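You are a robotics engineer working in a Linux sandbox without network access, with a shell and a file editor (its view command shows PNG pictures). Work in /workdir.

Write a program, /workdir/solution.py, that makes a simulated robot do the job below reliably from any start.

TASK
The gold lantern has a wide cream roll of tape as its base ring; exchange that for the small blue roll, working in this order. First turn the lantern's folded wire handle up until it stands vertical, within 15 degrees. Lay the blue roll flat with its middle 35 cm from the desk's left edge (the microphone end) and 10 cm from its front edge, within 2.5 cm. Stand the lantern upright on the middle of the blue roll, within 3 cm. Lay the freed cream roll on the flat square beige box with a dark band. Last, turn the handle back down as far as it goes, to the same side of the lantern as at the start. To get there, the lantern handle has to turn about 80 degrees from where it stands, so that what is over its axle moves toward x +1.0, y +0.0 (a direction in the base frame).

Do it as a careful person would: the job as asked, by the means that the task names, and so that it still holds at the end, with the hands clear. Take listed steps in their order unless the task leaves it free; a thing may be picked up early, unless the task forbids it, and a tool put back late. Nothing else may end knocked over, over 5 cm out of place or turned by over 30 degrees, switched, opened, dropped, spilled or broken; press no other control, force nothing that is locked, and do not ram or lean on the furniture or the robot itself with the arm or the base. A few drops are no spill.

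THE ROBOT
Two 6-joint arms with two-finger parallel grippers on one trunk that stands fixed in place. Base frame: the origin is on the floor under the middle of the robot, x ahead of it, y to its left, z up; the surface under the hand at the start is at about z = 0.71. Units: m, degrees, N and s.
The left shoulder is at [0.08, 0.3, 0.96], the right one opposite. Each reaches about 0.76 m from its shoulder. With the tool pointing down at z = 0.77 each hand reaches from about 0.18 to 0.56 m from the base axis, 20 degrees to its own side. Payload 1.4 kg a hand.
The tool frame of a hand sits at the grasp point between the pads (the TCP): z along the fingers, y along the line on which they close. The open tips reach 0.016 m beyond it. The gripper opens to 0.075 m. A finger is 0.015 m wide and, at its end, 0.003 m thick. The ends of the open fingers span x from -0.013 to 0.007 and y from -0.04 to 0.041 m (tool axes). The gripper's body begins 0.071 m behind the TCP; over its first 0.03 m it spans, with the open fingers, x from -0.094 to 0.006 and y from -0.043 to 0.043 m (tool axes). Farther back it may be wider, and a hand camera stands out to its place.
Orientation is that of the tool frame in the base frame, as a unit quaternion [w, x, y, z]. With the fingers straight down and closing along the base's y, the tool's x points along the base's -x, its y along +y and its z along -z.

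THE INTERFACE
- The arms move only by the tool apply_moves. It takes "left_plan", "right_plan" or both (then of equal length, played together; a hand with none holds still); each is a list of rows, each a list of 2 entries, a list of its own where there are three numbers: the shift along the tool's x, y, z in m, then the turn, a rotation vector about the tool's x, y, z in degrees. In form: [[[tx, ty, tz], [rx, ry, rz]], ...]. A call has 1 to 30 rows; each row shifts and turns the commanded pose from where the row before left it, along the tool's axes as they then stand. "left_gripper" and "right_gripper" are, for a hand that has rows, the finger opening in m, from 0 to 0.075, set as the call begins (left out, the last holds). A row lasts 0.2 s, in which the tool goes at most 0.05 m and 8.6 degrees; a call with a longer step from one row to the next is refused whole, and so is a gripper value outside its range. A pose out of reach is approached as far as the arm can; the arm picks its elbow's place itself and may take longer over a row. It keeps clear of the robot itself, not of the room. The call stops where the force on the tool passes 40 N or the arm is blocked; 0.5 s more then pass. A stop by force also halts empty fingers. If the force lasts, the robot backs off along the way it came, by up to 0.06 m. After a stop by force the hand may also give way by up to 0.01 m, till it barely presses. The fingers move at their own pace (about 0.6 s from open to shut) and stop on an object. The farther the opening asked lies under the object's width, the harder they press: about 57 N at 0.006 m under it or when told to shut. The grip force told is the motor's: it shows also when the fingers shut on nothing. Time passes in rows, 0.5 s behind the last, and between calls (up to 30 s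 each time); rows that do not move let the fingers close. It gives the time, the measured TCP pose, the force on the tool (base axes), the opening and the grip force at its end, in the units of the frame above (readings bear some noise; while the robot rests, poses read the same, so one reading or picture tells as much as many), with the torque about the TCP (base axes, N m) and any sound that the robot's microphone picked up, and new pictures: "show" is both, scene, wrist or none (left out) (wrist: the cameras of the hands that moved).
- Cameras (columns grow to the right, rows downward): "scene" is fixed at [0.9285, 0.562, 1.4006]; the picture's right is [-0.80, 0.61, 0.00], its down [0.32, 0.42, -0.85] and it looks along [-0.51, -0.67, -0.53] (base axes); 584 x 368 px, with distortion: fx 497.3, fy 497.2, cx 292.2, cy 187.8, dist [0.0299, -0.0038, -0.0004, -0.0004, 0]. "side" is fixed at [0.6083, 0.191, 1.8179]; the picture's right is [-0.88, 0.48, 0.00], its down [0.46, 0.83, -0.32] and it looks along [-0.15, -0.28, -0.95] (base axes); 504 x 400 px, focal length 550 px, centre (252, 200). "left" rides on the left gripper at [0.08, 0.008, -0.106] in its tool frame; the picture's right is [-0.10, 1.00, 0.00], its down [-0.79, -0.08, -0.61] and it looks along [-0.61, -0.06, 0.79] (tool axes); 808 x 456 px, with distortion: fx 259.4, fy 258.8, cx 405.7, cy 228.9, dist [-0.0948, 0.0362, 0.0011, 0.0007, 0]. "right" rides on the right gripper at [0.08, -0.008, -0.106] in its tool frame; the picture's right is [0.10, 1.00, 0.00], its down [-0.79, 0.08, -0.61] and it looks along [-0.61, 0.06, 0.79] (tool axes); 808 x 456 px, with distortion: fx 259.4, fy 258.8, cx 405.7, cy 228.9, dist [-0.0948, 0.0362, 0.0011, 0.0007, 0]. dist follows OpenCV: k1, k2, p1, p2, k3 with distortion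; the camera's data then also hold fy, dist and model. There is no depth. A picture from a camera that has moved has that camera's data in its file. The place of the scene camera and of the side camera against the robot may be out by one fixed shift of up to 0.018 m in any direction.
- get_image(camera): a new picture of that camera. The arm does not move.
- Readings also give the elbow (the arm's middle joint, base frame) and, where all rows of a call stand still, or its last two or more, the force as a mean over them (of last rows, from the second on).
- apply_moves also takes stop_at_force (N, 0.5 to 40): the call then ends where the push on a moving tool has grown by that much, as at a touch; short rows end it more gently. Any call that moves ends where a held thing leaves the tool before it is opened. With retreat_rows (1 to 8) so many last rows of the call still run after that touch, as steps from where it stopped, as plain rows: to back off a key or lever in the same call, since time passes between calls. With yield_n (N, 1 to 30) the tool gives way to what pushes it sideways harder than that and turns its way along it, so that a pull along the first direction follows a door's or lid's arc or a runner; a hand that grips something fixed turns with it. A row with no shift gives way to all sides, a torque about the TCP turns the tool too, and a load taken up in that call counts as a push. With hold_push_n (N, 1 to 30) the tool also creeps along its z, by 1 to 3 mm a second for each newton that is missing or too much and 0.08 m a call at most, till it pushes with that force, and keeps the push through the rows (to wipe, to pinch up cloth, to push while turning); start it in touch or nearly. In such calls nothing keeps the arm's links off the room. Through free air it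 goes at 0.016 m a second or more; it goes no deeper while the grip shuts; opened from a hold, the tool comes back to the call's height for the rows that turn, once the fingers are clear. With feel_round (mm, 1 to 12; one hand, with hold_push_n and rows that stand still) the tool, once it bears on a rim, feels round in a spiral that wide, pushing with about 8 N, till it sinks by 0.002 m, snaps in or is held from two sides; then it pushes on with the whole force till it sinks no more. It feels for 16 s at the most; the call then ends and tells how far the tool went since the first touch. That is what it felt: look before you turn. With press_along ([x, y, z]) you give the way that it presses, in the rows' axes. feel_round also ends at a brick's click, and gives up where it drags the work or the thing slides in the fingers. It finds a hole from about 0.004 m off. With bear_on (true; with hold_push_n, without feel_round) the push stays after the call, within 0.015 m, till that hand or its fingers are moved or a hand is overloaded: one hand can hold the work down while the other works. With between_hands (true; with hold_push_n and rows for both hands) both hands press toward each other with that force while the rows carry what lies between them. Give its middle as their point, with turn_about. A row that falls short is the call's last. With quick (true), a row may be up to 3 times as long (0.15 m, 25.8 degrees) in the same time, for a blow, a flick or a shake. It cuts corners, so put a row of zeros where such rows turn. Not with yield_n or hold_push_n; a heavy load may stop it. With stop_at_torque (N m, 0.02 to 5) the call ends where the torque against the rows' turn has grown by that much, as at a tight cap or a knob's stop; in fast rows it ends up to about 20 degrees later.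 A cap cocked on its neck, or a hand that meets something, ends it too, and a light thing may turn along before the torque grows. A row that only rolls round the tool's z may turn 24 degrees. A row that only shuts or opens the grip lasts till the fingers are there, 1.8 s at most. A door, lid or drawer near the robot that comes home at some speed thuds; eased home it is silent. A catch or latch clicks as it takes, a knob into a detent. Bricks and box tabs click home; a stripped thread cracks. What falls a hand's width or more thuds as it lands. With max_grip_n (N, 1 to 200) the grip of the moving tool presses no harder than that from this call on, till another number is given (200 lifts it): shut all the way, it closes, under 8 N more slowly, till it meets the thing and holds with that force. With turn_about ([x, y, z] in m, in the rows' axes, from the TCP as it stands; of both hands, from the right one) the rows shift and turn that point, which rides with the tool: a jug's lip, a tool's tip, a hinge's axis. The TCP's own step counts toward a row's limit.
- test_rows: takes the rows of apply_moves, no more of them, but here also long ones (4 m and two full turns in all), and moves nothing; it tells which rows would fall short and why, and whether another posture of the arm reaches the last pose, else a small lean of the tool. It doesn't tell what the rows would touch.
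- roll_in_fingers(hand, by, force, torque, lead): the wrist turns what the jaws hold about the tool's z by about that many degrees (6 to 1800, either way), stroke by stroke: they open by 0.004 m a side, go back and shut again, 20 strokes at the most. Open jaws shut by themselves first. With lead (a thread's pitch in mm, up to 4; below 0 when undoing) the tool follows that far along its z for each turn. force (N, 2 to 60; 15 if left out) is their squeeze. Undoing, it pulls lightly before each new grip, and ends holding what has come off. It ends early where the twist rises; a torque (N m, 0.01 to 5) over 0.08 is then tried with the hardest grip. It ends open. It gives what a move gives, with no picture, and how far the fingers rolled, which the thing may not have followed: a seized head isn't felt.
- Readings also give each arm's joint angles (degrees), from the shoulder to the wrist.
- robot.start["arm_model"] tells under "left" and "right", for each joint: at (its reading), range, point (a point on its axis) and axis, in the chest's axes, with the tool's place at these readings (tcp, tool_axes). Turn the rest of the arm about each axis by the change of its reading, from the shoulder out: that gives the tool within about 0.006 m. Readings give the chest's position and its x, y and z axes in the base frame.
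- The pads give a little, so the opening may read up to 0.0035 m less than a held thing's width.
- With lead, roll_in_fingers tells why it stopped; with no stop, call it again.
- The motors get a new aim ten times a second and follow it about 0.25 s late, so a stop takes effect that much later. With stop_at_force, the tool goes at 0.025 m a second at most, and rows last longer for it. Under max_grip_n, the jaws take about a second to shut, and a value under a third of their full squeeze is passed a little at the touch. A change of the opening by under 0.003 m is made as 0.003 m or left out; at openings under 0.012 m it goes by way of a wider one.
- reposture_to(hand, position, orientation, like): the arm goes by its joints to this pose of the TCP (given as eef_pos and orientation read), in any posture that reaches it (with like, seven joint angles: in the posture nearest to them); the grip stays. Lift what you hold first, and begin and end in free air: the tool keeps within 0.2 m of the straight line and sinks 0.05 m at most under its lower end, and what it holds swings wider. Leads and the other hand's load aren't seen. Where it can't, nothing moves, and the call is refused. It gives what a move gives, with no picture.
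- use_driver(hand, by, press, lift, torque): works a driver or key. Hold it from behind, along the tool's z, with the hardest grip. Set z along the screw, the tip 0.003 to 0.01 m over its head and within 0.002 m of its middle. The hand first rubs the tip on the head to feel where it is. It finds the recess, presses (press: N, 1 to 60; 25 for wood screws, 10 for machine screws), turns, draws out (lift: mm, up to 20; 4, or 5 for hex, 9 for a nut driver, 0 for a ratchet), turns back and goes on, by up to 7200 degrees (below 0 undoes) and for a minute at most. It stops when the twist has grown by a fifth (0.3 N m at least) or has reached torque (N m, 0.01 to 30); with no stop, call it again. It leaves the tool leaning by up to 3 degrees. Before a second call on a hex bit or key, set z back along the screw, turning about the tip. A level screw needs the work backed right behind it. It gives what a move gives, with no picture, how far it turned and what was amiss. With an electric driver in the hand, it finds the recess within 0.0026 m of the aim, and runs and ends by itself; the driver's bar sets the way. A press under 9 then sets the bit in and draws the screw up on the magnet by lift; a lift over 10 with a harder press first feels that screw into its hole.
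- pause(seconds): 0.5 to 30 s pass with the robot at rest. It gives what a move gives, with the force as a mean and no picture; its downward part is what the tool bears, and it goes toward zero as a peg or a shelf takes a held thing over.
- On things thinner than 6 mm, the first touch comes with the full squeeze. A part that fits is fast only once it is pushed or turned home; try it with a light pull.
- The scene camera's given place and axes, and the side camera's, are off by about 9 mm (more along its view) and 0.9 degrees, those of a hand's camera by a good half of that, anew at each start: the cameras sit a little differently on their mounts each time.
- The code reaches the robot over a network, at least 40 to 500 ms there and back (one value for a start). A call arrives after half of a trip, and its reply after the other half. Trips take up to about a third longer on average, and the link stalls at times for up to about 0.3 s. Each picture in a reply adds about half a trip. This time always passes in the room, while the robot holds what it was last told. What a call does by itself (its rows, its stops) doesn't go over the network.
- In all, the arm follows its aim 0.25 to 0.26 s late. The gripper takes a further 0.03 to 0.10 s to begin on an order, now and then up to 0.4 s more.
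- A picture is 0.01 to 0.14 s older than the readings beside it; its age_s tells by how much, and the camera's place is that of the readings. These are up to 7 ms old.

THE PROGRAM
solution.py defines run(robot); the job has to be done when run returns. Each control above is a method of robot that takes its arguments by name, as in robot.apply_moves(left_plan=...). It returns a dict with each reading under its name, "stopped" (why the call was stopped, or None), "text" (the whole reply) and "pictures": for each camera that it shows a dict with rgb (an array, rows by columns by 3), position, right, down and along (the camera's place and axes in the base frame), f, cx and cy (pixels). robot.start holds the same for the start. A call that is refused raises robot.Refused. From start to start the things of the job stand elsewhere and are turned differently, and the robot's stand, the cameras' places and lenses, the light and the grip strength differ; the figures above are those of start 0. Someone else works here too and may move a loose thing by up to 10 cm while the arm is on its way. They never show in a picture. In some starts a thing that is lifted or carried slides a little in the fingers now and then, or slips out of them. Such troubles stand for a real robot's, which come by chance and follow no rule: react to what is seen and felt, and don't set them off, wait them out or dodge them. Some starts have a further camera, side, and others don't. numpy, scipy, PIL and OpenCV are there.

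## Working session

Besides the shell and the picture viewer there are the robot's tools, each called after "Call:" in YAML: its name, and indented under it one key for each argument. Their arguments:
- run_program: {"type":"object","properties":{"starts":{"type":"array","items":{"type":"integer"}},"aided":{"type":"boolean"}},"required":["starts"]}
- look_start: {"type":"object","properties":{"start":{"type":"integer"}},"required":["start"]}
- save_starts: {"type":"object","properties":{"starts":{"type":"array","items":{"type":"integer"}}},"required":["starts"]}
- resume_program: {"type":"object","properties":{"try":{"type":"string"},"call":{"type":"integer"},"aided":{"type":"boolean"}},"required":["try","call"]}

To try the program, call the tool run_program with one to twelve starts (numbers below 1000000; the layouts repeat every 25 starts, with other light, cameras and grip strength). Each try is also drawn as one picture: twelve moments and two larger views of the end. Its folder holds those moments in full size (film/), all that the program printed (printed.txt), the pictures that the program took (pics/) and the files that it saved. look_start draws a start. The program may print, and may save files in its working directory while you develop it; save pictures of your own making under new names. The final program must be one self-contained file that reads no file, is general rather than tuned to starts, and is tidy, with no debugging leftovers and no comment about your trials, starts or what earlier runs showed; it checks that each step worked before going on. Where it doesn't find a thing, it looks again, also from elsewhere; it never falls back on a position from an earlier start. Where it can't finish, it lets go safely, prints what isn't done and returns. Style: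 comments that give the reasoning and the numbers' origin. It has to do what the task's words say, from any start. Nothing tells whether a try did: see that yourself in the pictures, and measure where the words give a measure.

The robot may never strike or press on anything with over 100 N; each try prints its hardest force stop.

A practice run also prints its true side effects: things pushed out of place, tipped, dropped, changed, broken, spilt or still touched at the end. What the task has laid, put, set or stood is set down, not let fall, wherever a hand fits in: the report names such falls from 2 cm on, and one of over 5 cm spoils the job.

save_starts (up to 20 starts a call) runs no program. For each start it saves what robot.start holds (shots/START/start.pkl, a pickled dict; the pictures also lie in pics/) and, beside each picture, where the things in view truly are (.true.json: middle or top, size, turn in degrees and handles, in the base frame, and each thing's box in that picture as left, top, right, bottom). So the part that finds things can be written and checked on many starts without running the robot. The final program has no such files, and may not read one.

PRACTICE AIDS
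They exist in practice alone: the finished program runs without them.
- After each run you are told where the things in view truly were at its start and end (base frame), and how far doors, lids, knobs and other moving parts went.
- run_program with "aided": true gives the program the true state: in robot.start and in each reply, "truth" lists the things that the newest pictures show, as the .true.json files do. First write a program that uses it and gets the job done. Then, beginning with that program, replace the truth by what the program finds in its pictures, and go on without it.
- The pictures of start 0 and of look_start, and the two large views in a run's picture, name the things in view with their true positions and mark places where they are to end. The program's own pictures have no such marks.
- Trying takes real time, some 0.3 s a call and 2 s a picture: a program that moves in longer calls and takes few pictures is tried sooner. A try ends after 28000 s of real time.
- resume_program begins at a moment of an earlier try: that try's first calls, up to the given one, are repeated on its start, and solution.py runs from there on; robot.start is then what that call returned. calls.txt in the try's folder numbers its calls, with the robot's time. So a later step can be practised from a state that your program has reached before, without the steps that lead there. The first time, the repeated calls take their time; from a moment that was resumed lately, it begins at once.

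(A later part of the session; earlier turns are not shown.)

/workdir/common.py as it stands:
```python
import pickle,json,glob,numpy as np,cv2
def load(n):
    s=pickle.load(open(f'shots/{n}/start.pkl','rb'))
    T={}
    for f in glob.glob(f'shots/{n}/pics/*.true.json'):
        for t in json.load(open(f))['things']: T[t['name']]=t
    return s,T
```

View /workdir/pics/v_right.png

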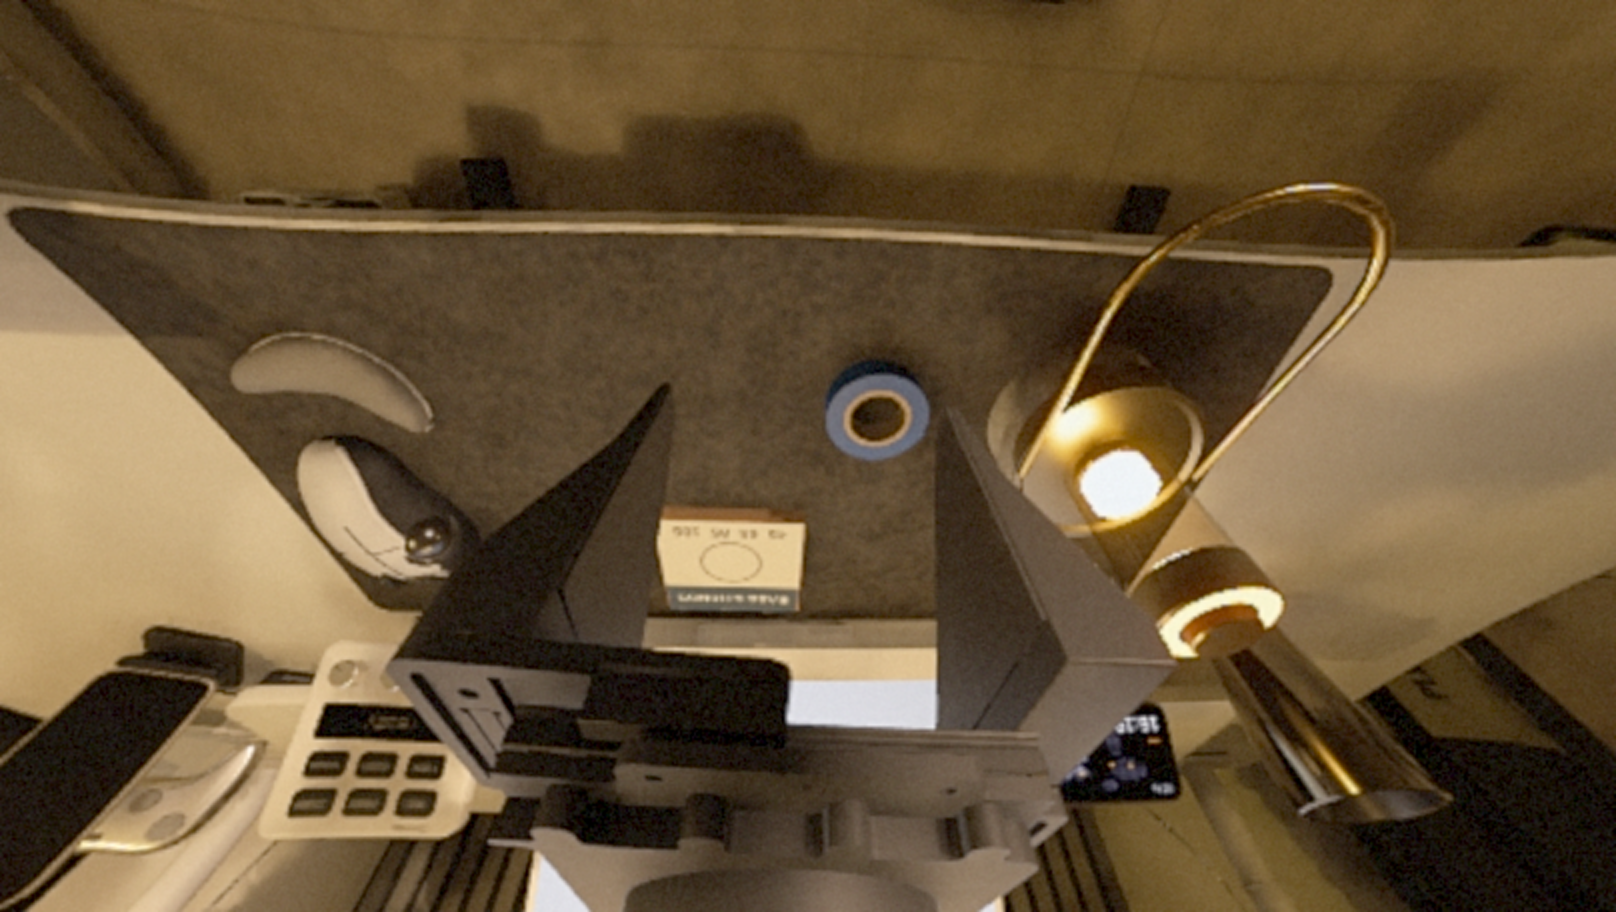

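View /workdir/pics/v_left.png

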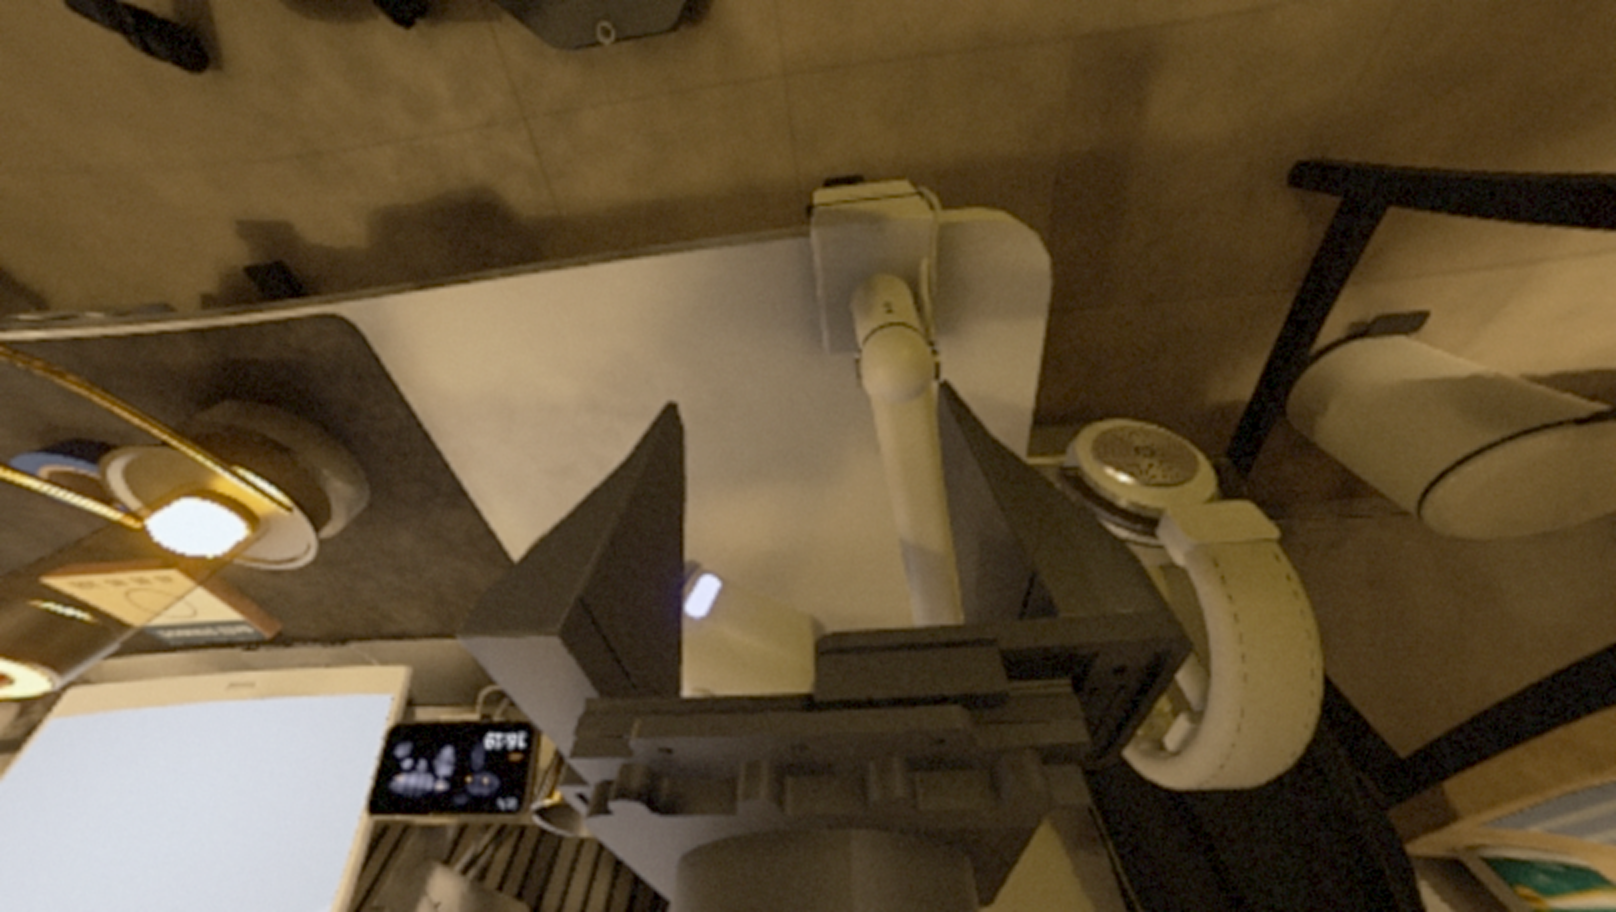

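View /workdir/pics/v_scene.png

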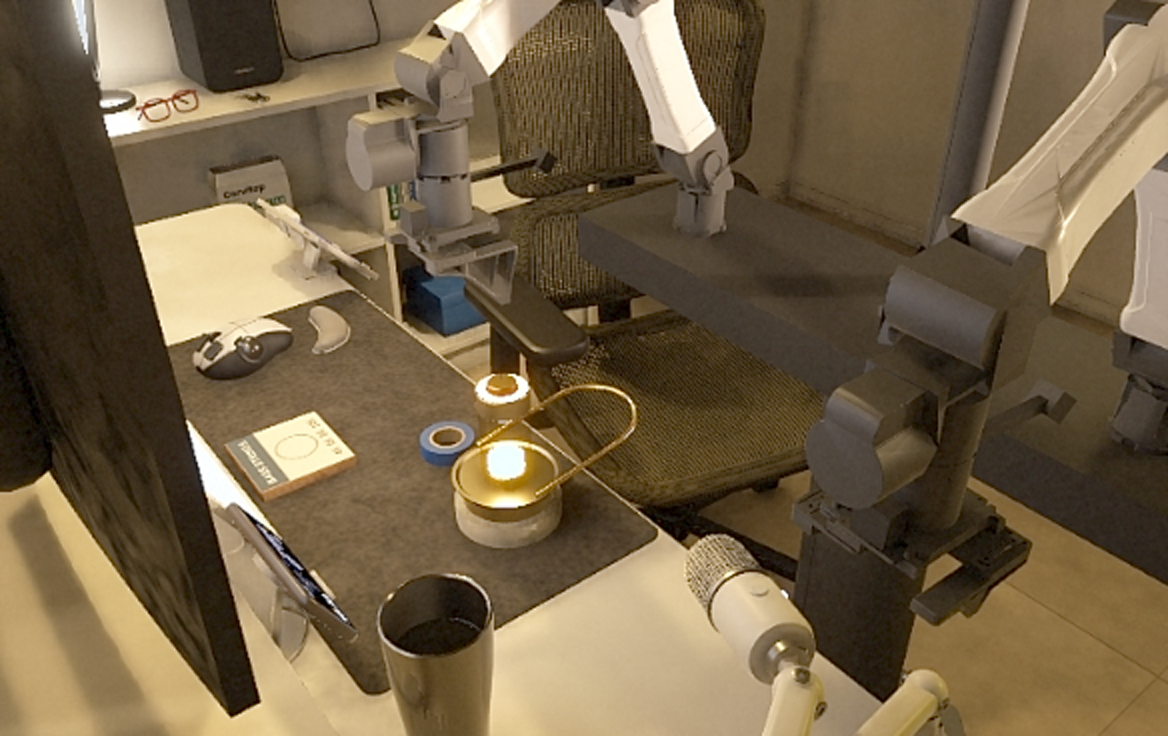

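View /workdir/pics/v_side.png

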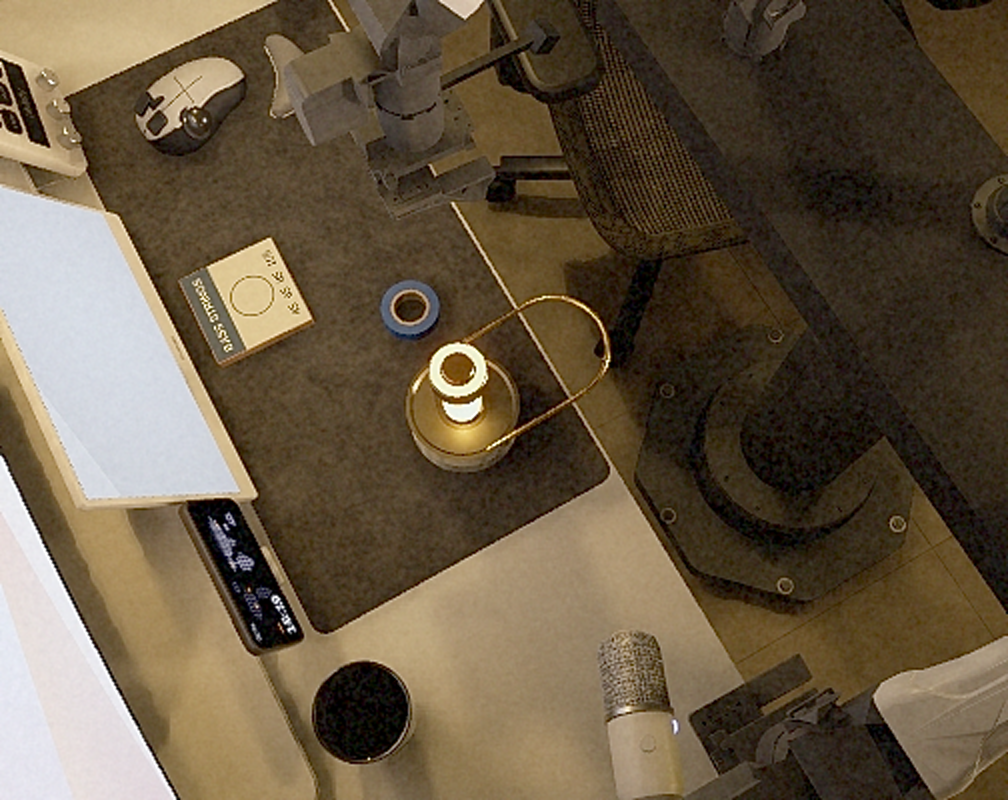

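```bash
cd /workdir; python3 -c "
from common import *
for n in range(25):
    s,T=load(n);P=s['pictures']
    h=T['lantern handle']
    g=lambda a,b:T.get(a,{}).get(b)
    print(n,'side' in P,'L',g('table lantern','centre'),g('table lantern','yaw'),'H',h['handles'][0],h['axis'],h['now'],'\n    B',g('insulating tape','centre'),'M',g('masking tape','centre'),'box',g('sealed box of bass strings','centre'),g('sealed box of bass strings','yaw'),'desk',g('desk left side','top'),g('desk left side','yaw'),'mat',g('felt desk mat','centre'), P['scene']['position'], P['side']['position'] if 'side' in P else None)
print(set(k for n in range(25) for k in load(n)[1]))
s,T=load(0)
for k in T: print(T[k])
"
python3 -c "
from common import *
for c,sc in [('right',.5),('scene',.69),('side',.8),('left',.5)]:
  ims=[]
  for n in range(25):
    s,T=load(n)
    p=s['pictures'].get(c)
    im=p['rgb'][:,:,::-1] if p else np.zeros((400,504,3),'uint8')
    im=(255*(im/255.)**0.7).astype('uint8')
    im=cv2.resize(im,(400,int(400*im.shape[0]/im.shape[1])),interpolation=cv2.INTER_AREA)
    cv2.putText(im,str(n),(5,20),0,.7,(0,255,0),2)
    ims.append(im)
  print(set(i.shape for i in ims))
  H=ims[0].shape[0]
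  ims=[cv2.resize(i,(400,H)) for i in ims]
  cv2.imwrite(f'pics/m_{c}.jpg',np.vstack([np.hstack(ims[i*5:i*5+5]) for i in range(5)]))
"
```

```text
0 True L [0.5, -0.12, 0.805] -90.0 H [0.343, -0.12, 0.799] [0.0, -1.0, 0.0] 80.0 
    B [0.493, -0.254, 0.722] M [0.5, -0.12, 0.725] box [0.643, -0.351, 0.72] -91.0 desk [0.52, 0.12, 0.71] -90.0 mat [0.563, -0.342, 0.711] [0.9285 0.562  1.4006] [0.6083 0.191  1.8179]
1 True L [0.5, -0.12, 0.805] -90.0 H [0.343, -0.12, 0.799] [0.0, -1.0, 0.0] 80.0 
    B [0.44, -0.368, 0.722] M [0.5, -0.12, 0.725] box [0.623, -0.358, 0.72] -128.0 desk [0.52, 0.12, 0.71] -90.0 mat [0.563, -0.342, 0.711] [0.8774 0.9106 1.6404] [ 0.6349 -0.3686  2.1775]
2 True L [0.45, -0.12, 0.805] -90.0 H [0.293, -0.12, 0.799] [0.0, -1.0, 0.0] 80.0 
    B [0.41, -0.317, 0.722] M [0.45, -0.12, 0.725] box [0.558, -0.311, 0.72] 11.0 desk [0.47, 0.12, 0.71] -90.0 mat [0.513, -0.342, 0.711] [0.9331 0.3867 1.9722] [ 0.2284 -0.0512  2.1998]
3 True L [0.4, -0.12, 0.805] -90.0 H [0.243, -0.12, 0.799] [0.0, -1.0, 0.0] 80.0 
    B [0.351, -0.288, 0.722] M [0.4, -0.12, 0.725] box [0.458, -0.278, 0.72] -93.0 desk [0.42, 0.12, 0.71] -90.0 mat [0.463, -0.342, 0.711] [0.7248 0.3795 1.5803] [0.0247 0.2607 2.1138]
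4 True L [0.5, -0.12, 0.805] -90.0 H [0.343, -0.12, 0.799] [0.0, -1.0, 0.0] 80.0 
    B [0.47, -0.245, 0.722] M [0.5, -0.12, 0.725] box [0.634, -0.384, 0.72] 129.0 desk [0.52, 0.12, 0.71] -90.0 mat [0.563, -0.342, 0.711] [0.9294 0.2608 1.6663] [0.2648 0.0379 1.8798]
5 True L [0.4, -0.17, 0.805] -90.0 H [0.243, -0.17, 0.799] [0.0, -1.0, 0.0] 80.0 
    B [0.338, -0.285, 0.722] M [0.4, -0.17, 0.725] box [0.496, -0.374, 0.72] -136.0 desk [0.42, 0.07, 0.71] -90.0 mat [0.463, -0.392, 0.711] [ 0.0642 -0.8478  1.4177] [ 0.4408 -0.2285  1.855 ]
6 True L [0.5, -0.17, 0.805] -90.0 H [0.343, -0.17, 0.799] [0.0, -1.0, 0.0] 80.0 
    B [0.458, -0.423, 0.722] M [0.5, -0.17, 0.725] box [0.622, -0.405, 0.72] 38.0 desk [0.52, 0.07, 0.71] -90.0 mat [0.563, -0.392, 0.711] [1.0311 0.6284 1.8344] [ 0.3865 -0.26    1.8829]
7 True L [0.4, -0.12, 0.805] -90.0 H [0.243, -0.12, 0.799] [0.0, -1.0, 0.0] 80.0 
    B [0.353, -0.251, 0.722] M [0.4, -0.12, 0.725] box [0.506, -0.249, 0.72] 0.0 desk [0.42, 0.12, 0.71] -90.0 mat [0.463, -0.342, 0.711] [0.8954 0.4253 1.4183] [0.127  0.1822 1.7943]
8 True L [0.615, 0.092, 0.805] -45.0 H [0.504, -0.019, 0.799] [0.71, -0.71, 0.0] 80.0 
    B [0.728, -0.105, 0.722] M [0.615, 0.092, 0.725] box [0.761, 0.148, 0.72] -126.0 desk [0.46, 0.276, 0.71] -45.0 mat None [ 1.1714 -0.1908  1.3956] [ 0.462  -0.0811  1.778 ]
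9 True L [0.5, -0.12, 0.805] -90.0 H [0.343, -0.12, 0.799] [0.0, -1.0, 0.0] 80.0 
    B [0.492, -0.384, 0.722] M [0.5, -0.12, 0.725] box [0.61, -0.339, 0.72] -90.0 desk [0.52, 0.12, 0.71] -90.0 mat [0.563, -0.342, 0.711] [ 0.8326 -0.5515  1.5617] [ 0.3166 -0.3208  2.1702]
10 True L [0.45, -0.12, 0.805] -90.0 H [0.293, -0.12, 0.799] [0.0, -1.0, 0.0] 80.0 
    B [0.387, -0.238, 0.722] M [0.45, -0.12, 0.725] box [0.57, -0.372, 0.72] -33.0 desk [0.47, 0.12, 0.71] -90.0 mat [0.513, -0.342, 0.711] [-0.0433 -0.7282  1.4976] [0.4086 0.071  1.8752]
11 True L [0.4, -0.12, 0.805] -90.0 H [0.243, -0.12, 0.799] [0.0, -1.0, 0.0] 80.0 
    B [0.37, -0.308, 0.722] M [0.4, -0.12, 0.725] box [0.488, -0.311, 0.72] -10.0 desk [0.42, 0.12, 0.71] -90.0 mat [0.463, -0.342, 0.711] [0.6697 0.5735 1.4846] [ 0.4933 -0.0285  1.8226]
12 True L [0.45, -0.12, 0.805] -90.0 H [0.293, -0.12, 0.799] [0.0, -1.0, 0.0] 80.0 
    B [0.382, -0.392, 0.722] M [0.45, -0.12, 0.725] box [0.596, -0.378, 0.72] 72.0 desk [0.47, 0.12, 0.71] -90.0 mat [0.513, -0.342, 0.711] [-0.046  -1.0781  1.655 ] [ 0.471  -0.4418  2.1829]
13 True L [0.45, -0.12, 0.805] -90.0 H [0.293, -0.12, 0.799] [0.0, -1.0, 0.0] 80.0 
    B [0.477, -0.272, 0.722] M [0.45, -0.12, 0.725] box [0.589, -0.221, 0.72] -174.0 desk [0.47, 0.12, 0.71] -90.0 mat [0.513, -0.342, 0.711] [0.7767 0.3726 1.6171] [ 0.5375 -0.2144  1.78  ]
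14 True L [0.45, -0.12, 0.805] -90.0 H [0.293, -0.12, 0.799] [0.0, -1.0, 0.0] 80.0 
    B [0.397, -0.337, 0.722] M [0.45, -0.12, 0.725] box [0.554, -0.371, 0.72] -6.0 desk [0.47, 0.12, 0.71] -90.0 mat [0.513, -0.342, 0.711] [-0.0927 -0.9869  1.7179] [0.1663 0.1608 2.1917]
15 True L [0.45, -0.12, 0.805] -90.0 H [0.293, -0.12, 0.799] [0.0, -1.0, 0.0] 80.0 
    B [0.412, -0.383, 0.722] M [0.45, -0.12, 0.725] box [0.597, -0.121, 0.72] -174.0 desk [0.47, 0.12, 0.71] -90.0 mat [0.513, -0.342, 0.711] [0.8596 0.4693 1.383 ] [0.2208 0.0234 1.7813]
16 True L [0.45, -0.17, 0.805] -90.0 H [0.293, -0.17, 0.799] [0.0, -1.0, 0.0] 80.0 
    B [0.417, -0.452, 0.722] M [0.45, -0.17, 0.725] box [0.548, -0.374, 0.72] -115.0 desk [0.47, 0.07, 0.71] -90.0 mat [0.513, -0.392, 0.711] [ 0.8372 -0.4585  1.6282] [ 0.3292 -0.3416  2.1868]
17 True L [0.45, -0.12, 0.805] -90.0 H [0.293, -0.12, 0.799] [0.0, -1.0, 0.0] 80.0 
    B [0.505, -0.398, 0.722] M [0.45, -0.12, 0.725] box [0.484, -0.269, 0.72] 98.0 desk [0.47, 0.12, 0.71] -90.0 mat [0.513, -0.342, 0.711] [ 0.766  -0.4136  1.6385] [ 0.5124 -0.0789  2.1752]
18 True L [0.45, -0.12, 0.805] -90.0 H [0.293, -0.12, 0.799] [0.0, -1.0, 0.0] 80.0 
    B [0.39, -0.389, 0.722] M [0.45, -0.12, 0.725] box [0.595, -0.398, 0.72] 174.0 desk [0.47, 0.12, 0.71] -90.0 mat [0.513, -0.342, 0.711] [ 0.0102 -0.8259  1.4122] [ 0.1917 -0.391   2.1944]
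19 True L [0.45, -0.12, 0.805] -90.0 H [0.293, -0.12, 0.799] [0.0, -1.0, 0.0] 80.0 
    B [0.419, -0.398, 0.722] M [0.45, -0.12, 0.725] box [0.585, -0.302, 0.72] 33.0 desk [0.47, 0.12, 0.71] -90.0 mat [0.513, -0.342, 0.711] [0.9141 0.4437 1.4453] [ 0.4416 -0.1696  2.1919]
20 True L [0.45, -0.17, 0.805] -90.0 H [0.293, -0.17, 0.799] [0.0, -1.0, 0.0] 80.0 
    B [0.474, -0.422, 0.722] M [0.45, -0.17, 0.725] box [0.602, -0.383, 0.72] 82.0 desk [0.47, 0.07, 0.71] -90.0 mat [0.513, -0.392, 0.711] [0.716  0.3416 1.7051] [ 0.4341 -0.3554  1.8393]
21 True L [0.5, -0.17, 0.805] -90.0 H [0.343, -0.17, 0.799] [0.0, -1.0, 0.0] 80.0 
    B [0.487, -0.388, 0.722] M [0.5, -0.17, 0.725] box [0.643, -0.343, 0.72] -75.0 desk [0.52, 0.07, 0.71] -90.0 mat [0.563, -0.392, 0.711] [0.8974 0.937  1.5631] [0.5655 0.2216 1.8098]
22 True L [0.5, -0.17, 0.805] -90.0 H [0.343, -0.17, 0.799] [0.0, -1.0, 0.0] 80.0 
    B [0.476, -0.363, 0.722] M [0.5, -0.17, 0.725] box [0.6, -0.413, 0.72] 17.0 desk [0.52, 0.07, 0.71] -90.0 mat [0.563, -0.392, 0.711] [-0.1331 -0.698   1.4462] [0.6297 0.1722 1.8221]
23 True L [0.45, -0.12, 0.805] -90.0 H [0.293, -0.12, 0.799] [0.0, -1.0, 0.0] 80.0 
    B [0.407, -0.316, 0.722] M [0.45, -0.12, 0.725] box [0.595, -0.221, 0.72] -157.0 desk [0.47, 0.12, 0.71] -90.0 mat [0.513, -0.342, 0.711] [0.6841 0.7297 1.8597] [ 0.1926 -0.0861  1.8064]
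24 True L [0.45, -0.17, 0.805] -90.0 H [0.293, -0.17, 0.799] [0.0, -1.0, 0.0] 80.0 
    B [0.473, -0.403, 0.722] M [0.45, -0.17, 0.725] box [0.595, -0.254, 0.72] 79.0 desk [0.47, 0.07, 0.71] -90.0 mat [0.513, -0.392, 0.711] [0.853  0.4141 1.4802] [ 0.5568 -0.3526  1.7485]
{'small monitor', 'sealed box of bass strings', 'microphone mute button', 'desk drawer', 'microphone forearm', 'table lantern', 'headset', 'thumb ball', 'small monitor stand', 'brown phone', 'masking tape', 'microphone arm', 'felt desk mat', 'insulating tape', 'lantern dial', 'microphone', 'desk left side', 'lantern handle', 'steel tumbler', 'palm pad'}
{'name': 'lantern handle', 'centre': [0.408, -0.12, 0.787], 'handles': [[0.343, -0.12, 0.799]], 'moves': 'turns', 'axis': [0.0, -1.0, 0.0], 'pivot': [0.5, -0.12, 0.771], 'now': 80.0, 'shut_open': [-80.0, 80.0], 'box': [-272, 121, 147, 276]}
{'name': 'insulating tape', 'centre': [0.493, -0.254, 0.722], 'size': [0.062, 0.062, 0.019], 'yaw': 162.0, 'tilt': 0, 'foot_top_z': [0.713, 0.732], 'box': [6, 219, 64, 258]}
{'name': 'desk left side', 'top': [0.52, 0.12, 0.71], 'size': [0.2, 0.22], 'yaw': -90.0}
{'name': 'table lantern', 'centre': [0.5, -0.12, 0.805], 'size': [0.1, 0.1, 0.134], 'yaw': -90.0, 'tilt': 0, 'foot_top_z': [0.738, 0.872], 'box': [-97, 215, 167, 360]}
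{'name': 'masking tape', 'centre': [0.5, -0.12, 0.725], 'size': [0.112, 0.112, 0.025], 'yaw': -90.0, 'tilt': 0, 'foot_top_z': [0.713, 0.738], 'box': [80, 201, 185, 269]}
{'name': 'sealed box of bass strings', 'centre': [0.643, -0.351, 0.72], 'size': [0.11, 0.11, 0.014], 'yaw': -91.0, 'tilt': 0, 'foot_top_z': [0.713, 0.727], 'box': [18, 279, 141, 327]}
{'name': 'microphone mute button', 'centre': [0.521, 0.241, 0.893], 'handles': [[0.521, 0.24, 0.895]], 'moves': 'slides', 'axis': [0.09, 0.21, -0.97], 'now': -0.0, 'shut_open': [0.0, 0.002]}
{'name': 'microphone', 'centre': [0.514, 0.224, 0.86], 'moves': 'turns', 'axis': [-0.92, 0.4, 0.0], 'pivot': [0.565, 0.317, 0.888], 'now': -0.0, 'shut_open': [-10.0, 45.0], 'box': [261, 261, 415, 349]}
{'name': 'microphone arm', 'centre': [0.535, 0.346, 0.813], 'handles': [[0.532, 0.345, 0.812]], 'moves': 'turns', 'axis': [0.0, 0.0, 1.0], 'pivot': [0.425, 0.332, 0.8], 'now': 0.0, 'shut_open': [-50.0, 15.0], 'box': [428, 161, 482, 313]}
{'name': 'lantern dial', 'centre': [0.5, -0.12, 0.876], 'handles': [[0.5, -0.12, 0.877]], 'moves': 'turns', 'axis': [0.0, 0.0, -1.0], 'pivot': [0.5, -0.12, 0.872], 'now': 120.0, 'shut_open': [0.0, 180.0], 'box': [-85, 326, 7, 361]}
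{'name': 'microphone forearm', 'centre': [0.606, 0.34, 0.884], 'moves': 'turns', 'axis': [0.0, 0.0, 1.0], 'pivot': [0.64, 0.359, 0.825], 'now': -0.0, 'shut_open': [-40.0, 60.0]}
{'name': 'felt desk mat', 'centre': [0.563, -0.342, 0.711], 'size': [0.7, 0.342, 0.003], 'yaw': -90.0, 'tilt': 0, 'foot_top_z': [0.71, 0.713], 'box': [-1160, 60, 258, 466]}
{'name': 'headset', 'centre': [0.6, 0.485, 0.801], 'size': [0.084, 0.181, 0.197], 'yaw': -90.0, 'tilt': 0, 'foot_top_z': [0.703, 0.9], 'box': [525, 210, 662, 397]}
{'name': 'palm pad', 'centre': [0.479, -0.59, 0.72], 'corners': [[0.518, -0.551, 0.717], [0.482, -0.549, 0.715], [0.455, -0.617, 0.717], [0.481, -0.641, 0.717]], 'top_z': 0.734, 'box': [-576, 233, -176, 286]}
{'name': 'thumb ball', 'centre': [0.597, -0.569, 0.74], 'moves': 'turns', 'axis': [0.1, -0.7, 0.71], 'pivot': [0.597, -0.569, 0.74], 'now': -0.0, 'shut_open': [0.0, 360.0], 'box': [-175, 303, -90, 330]}
{'name': 'steel tumbler', 'centre': [0.711, 0.106, 0.796], 'size': [0.082, 0.08, 0.172], 'yaw': -90.0, 'tilt': 0, 'foot_top_z': [0.71, 0.882], 'box': [264, 373, 299, 420]}
{(225, 400, 3)}
{(252, 400, 3)}
{(317, 400, 3)}
{(225, 400, 3)}
```

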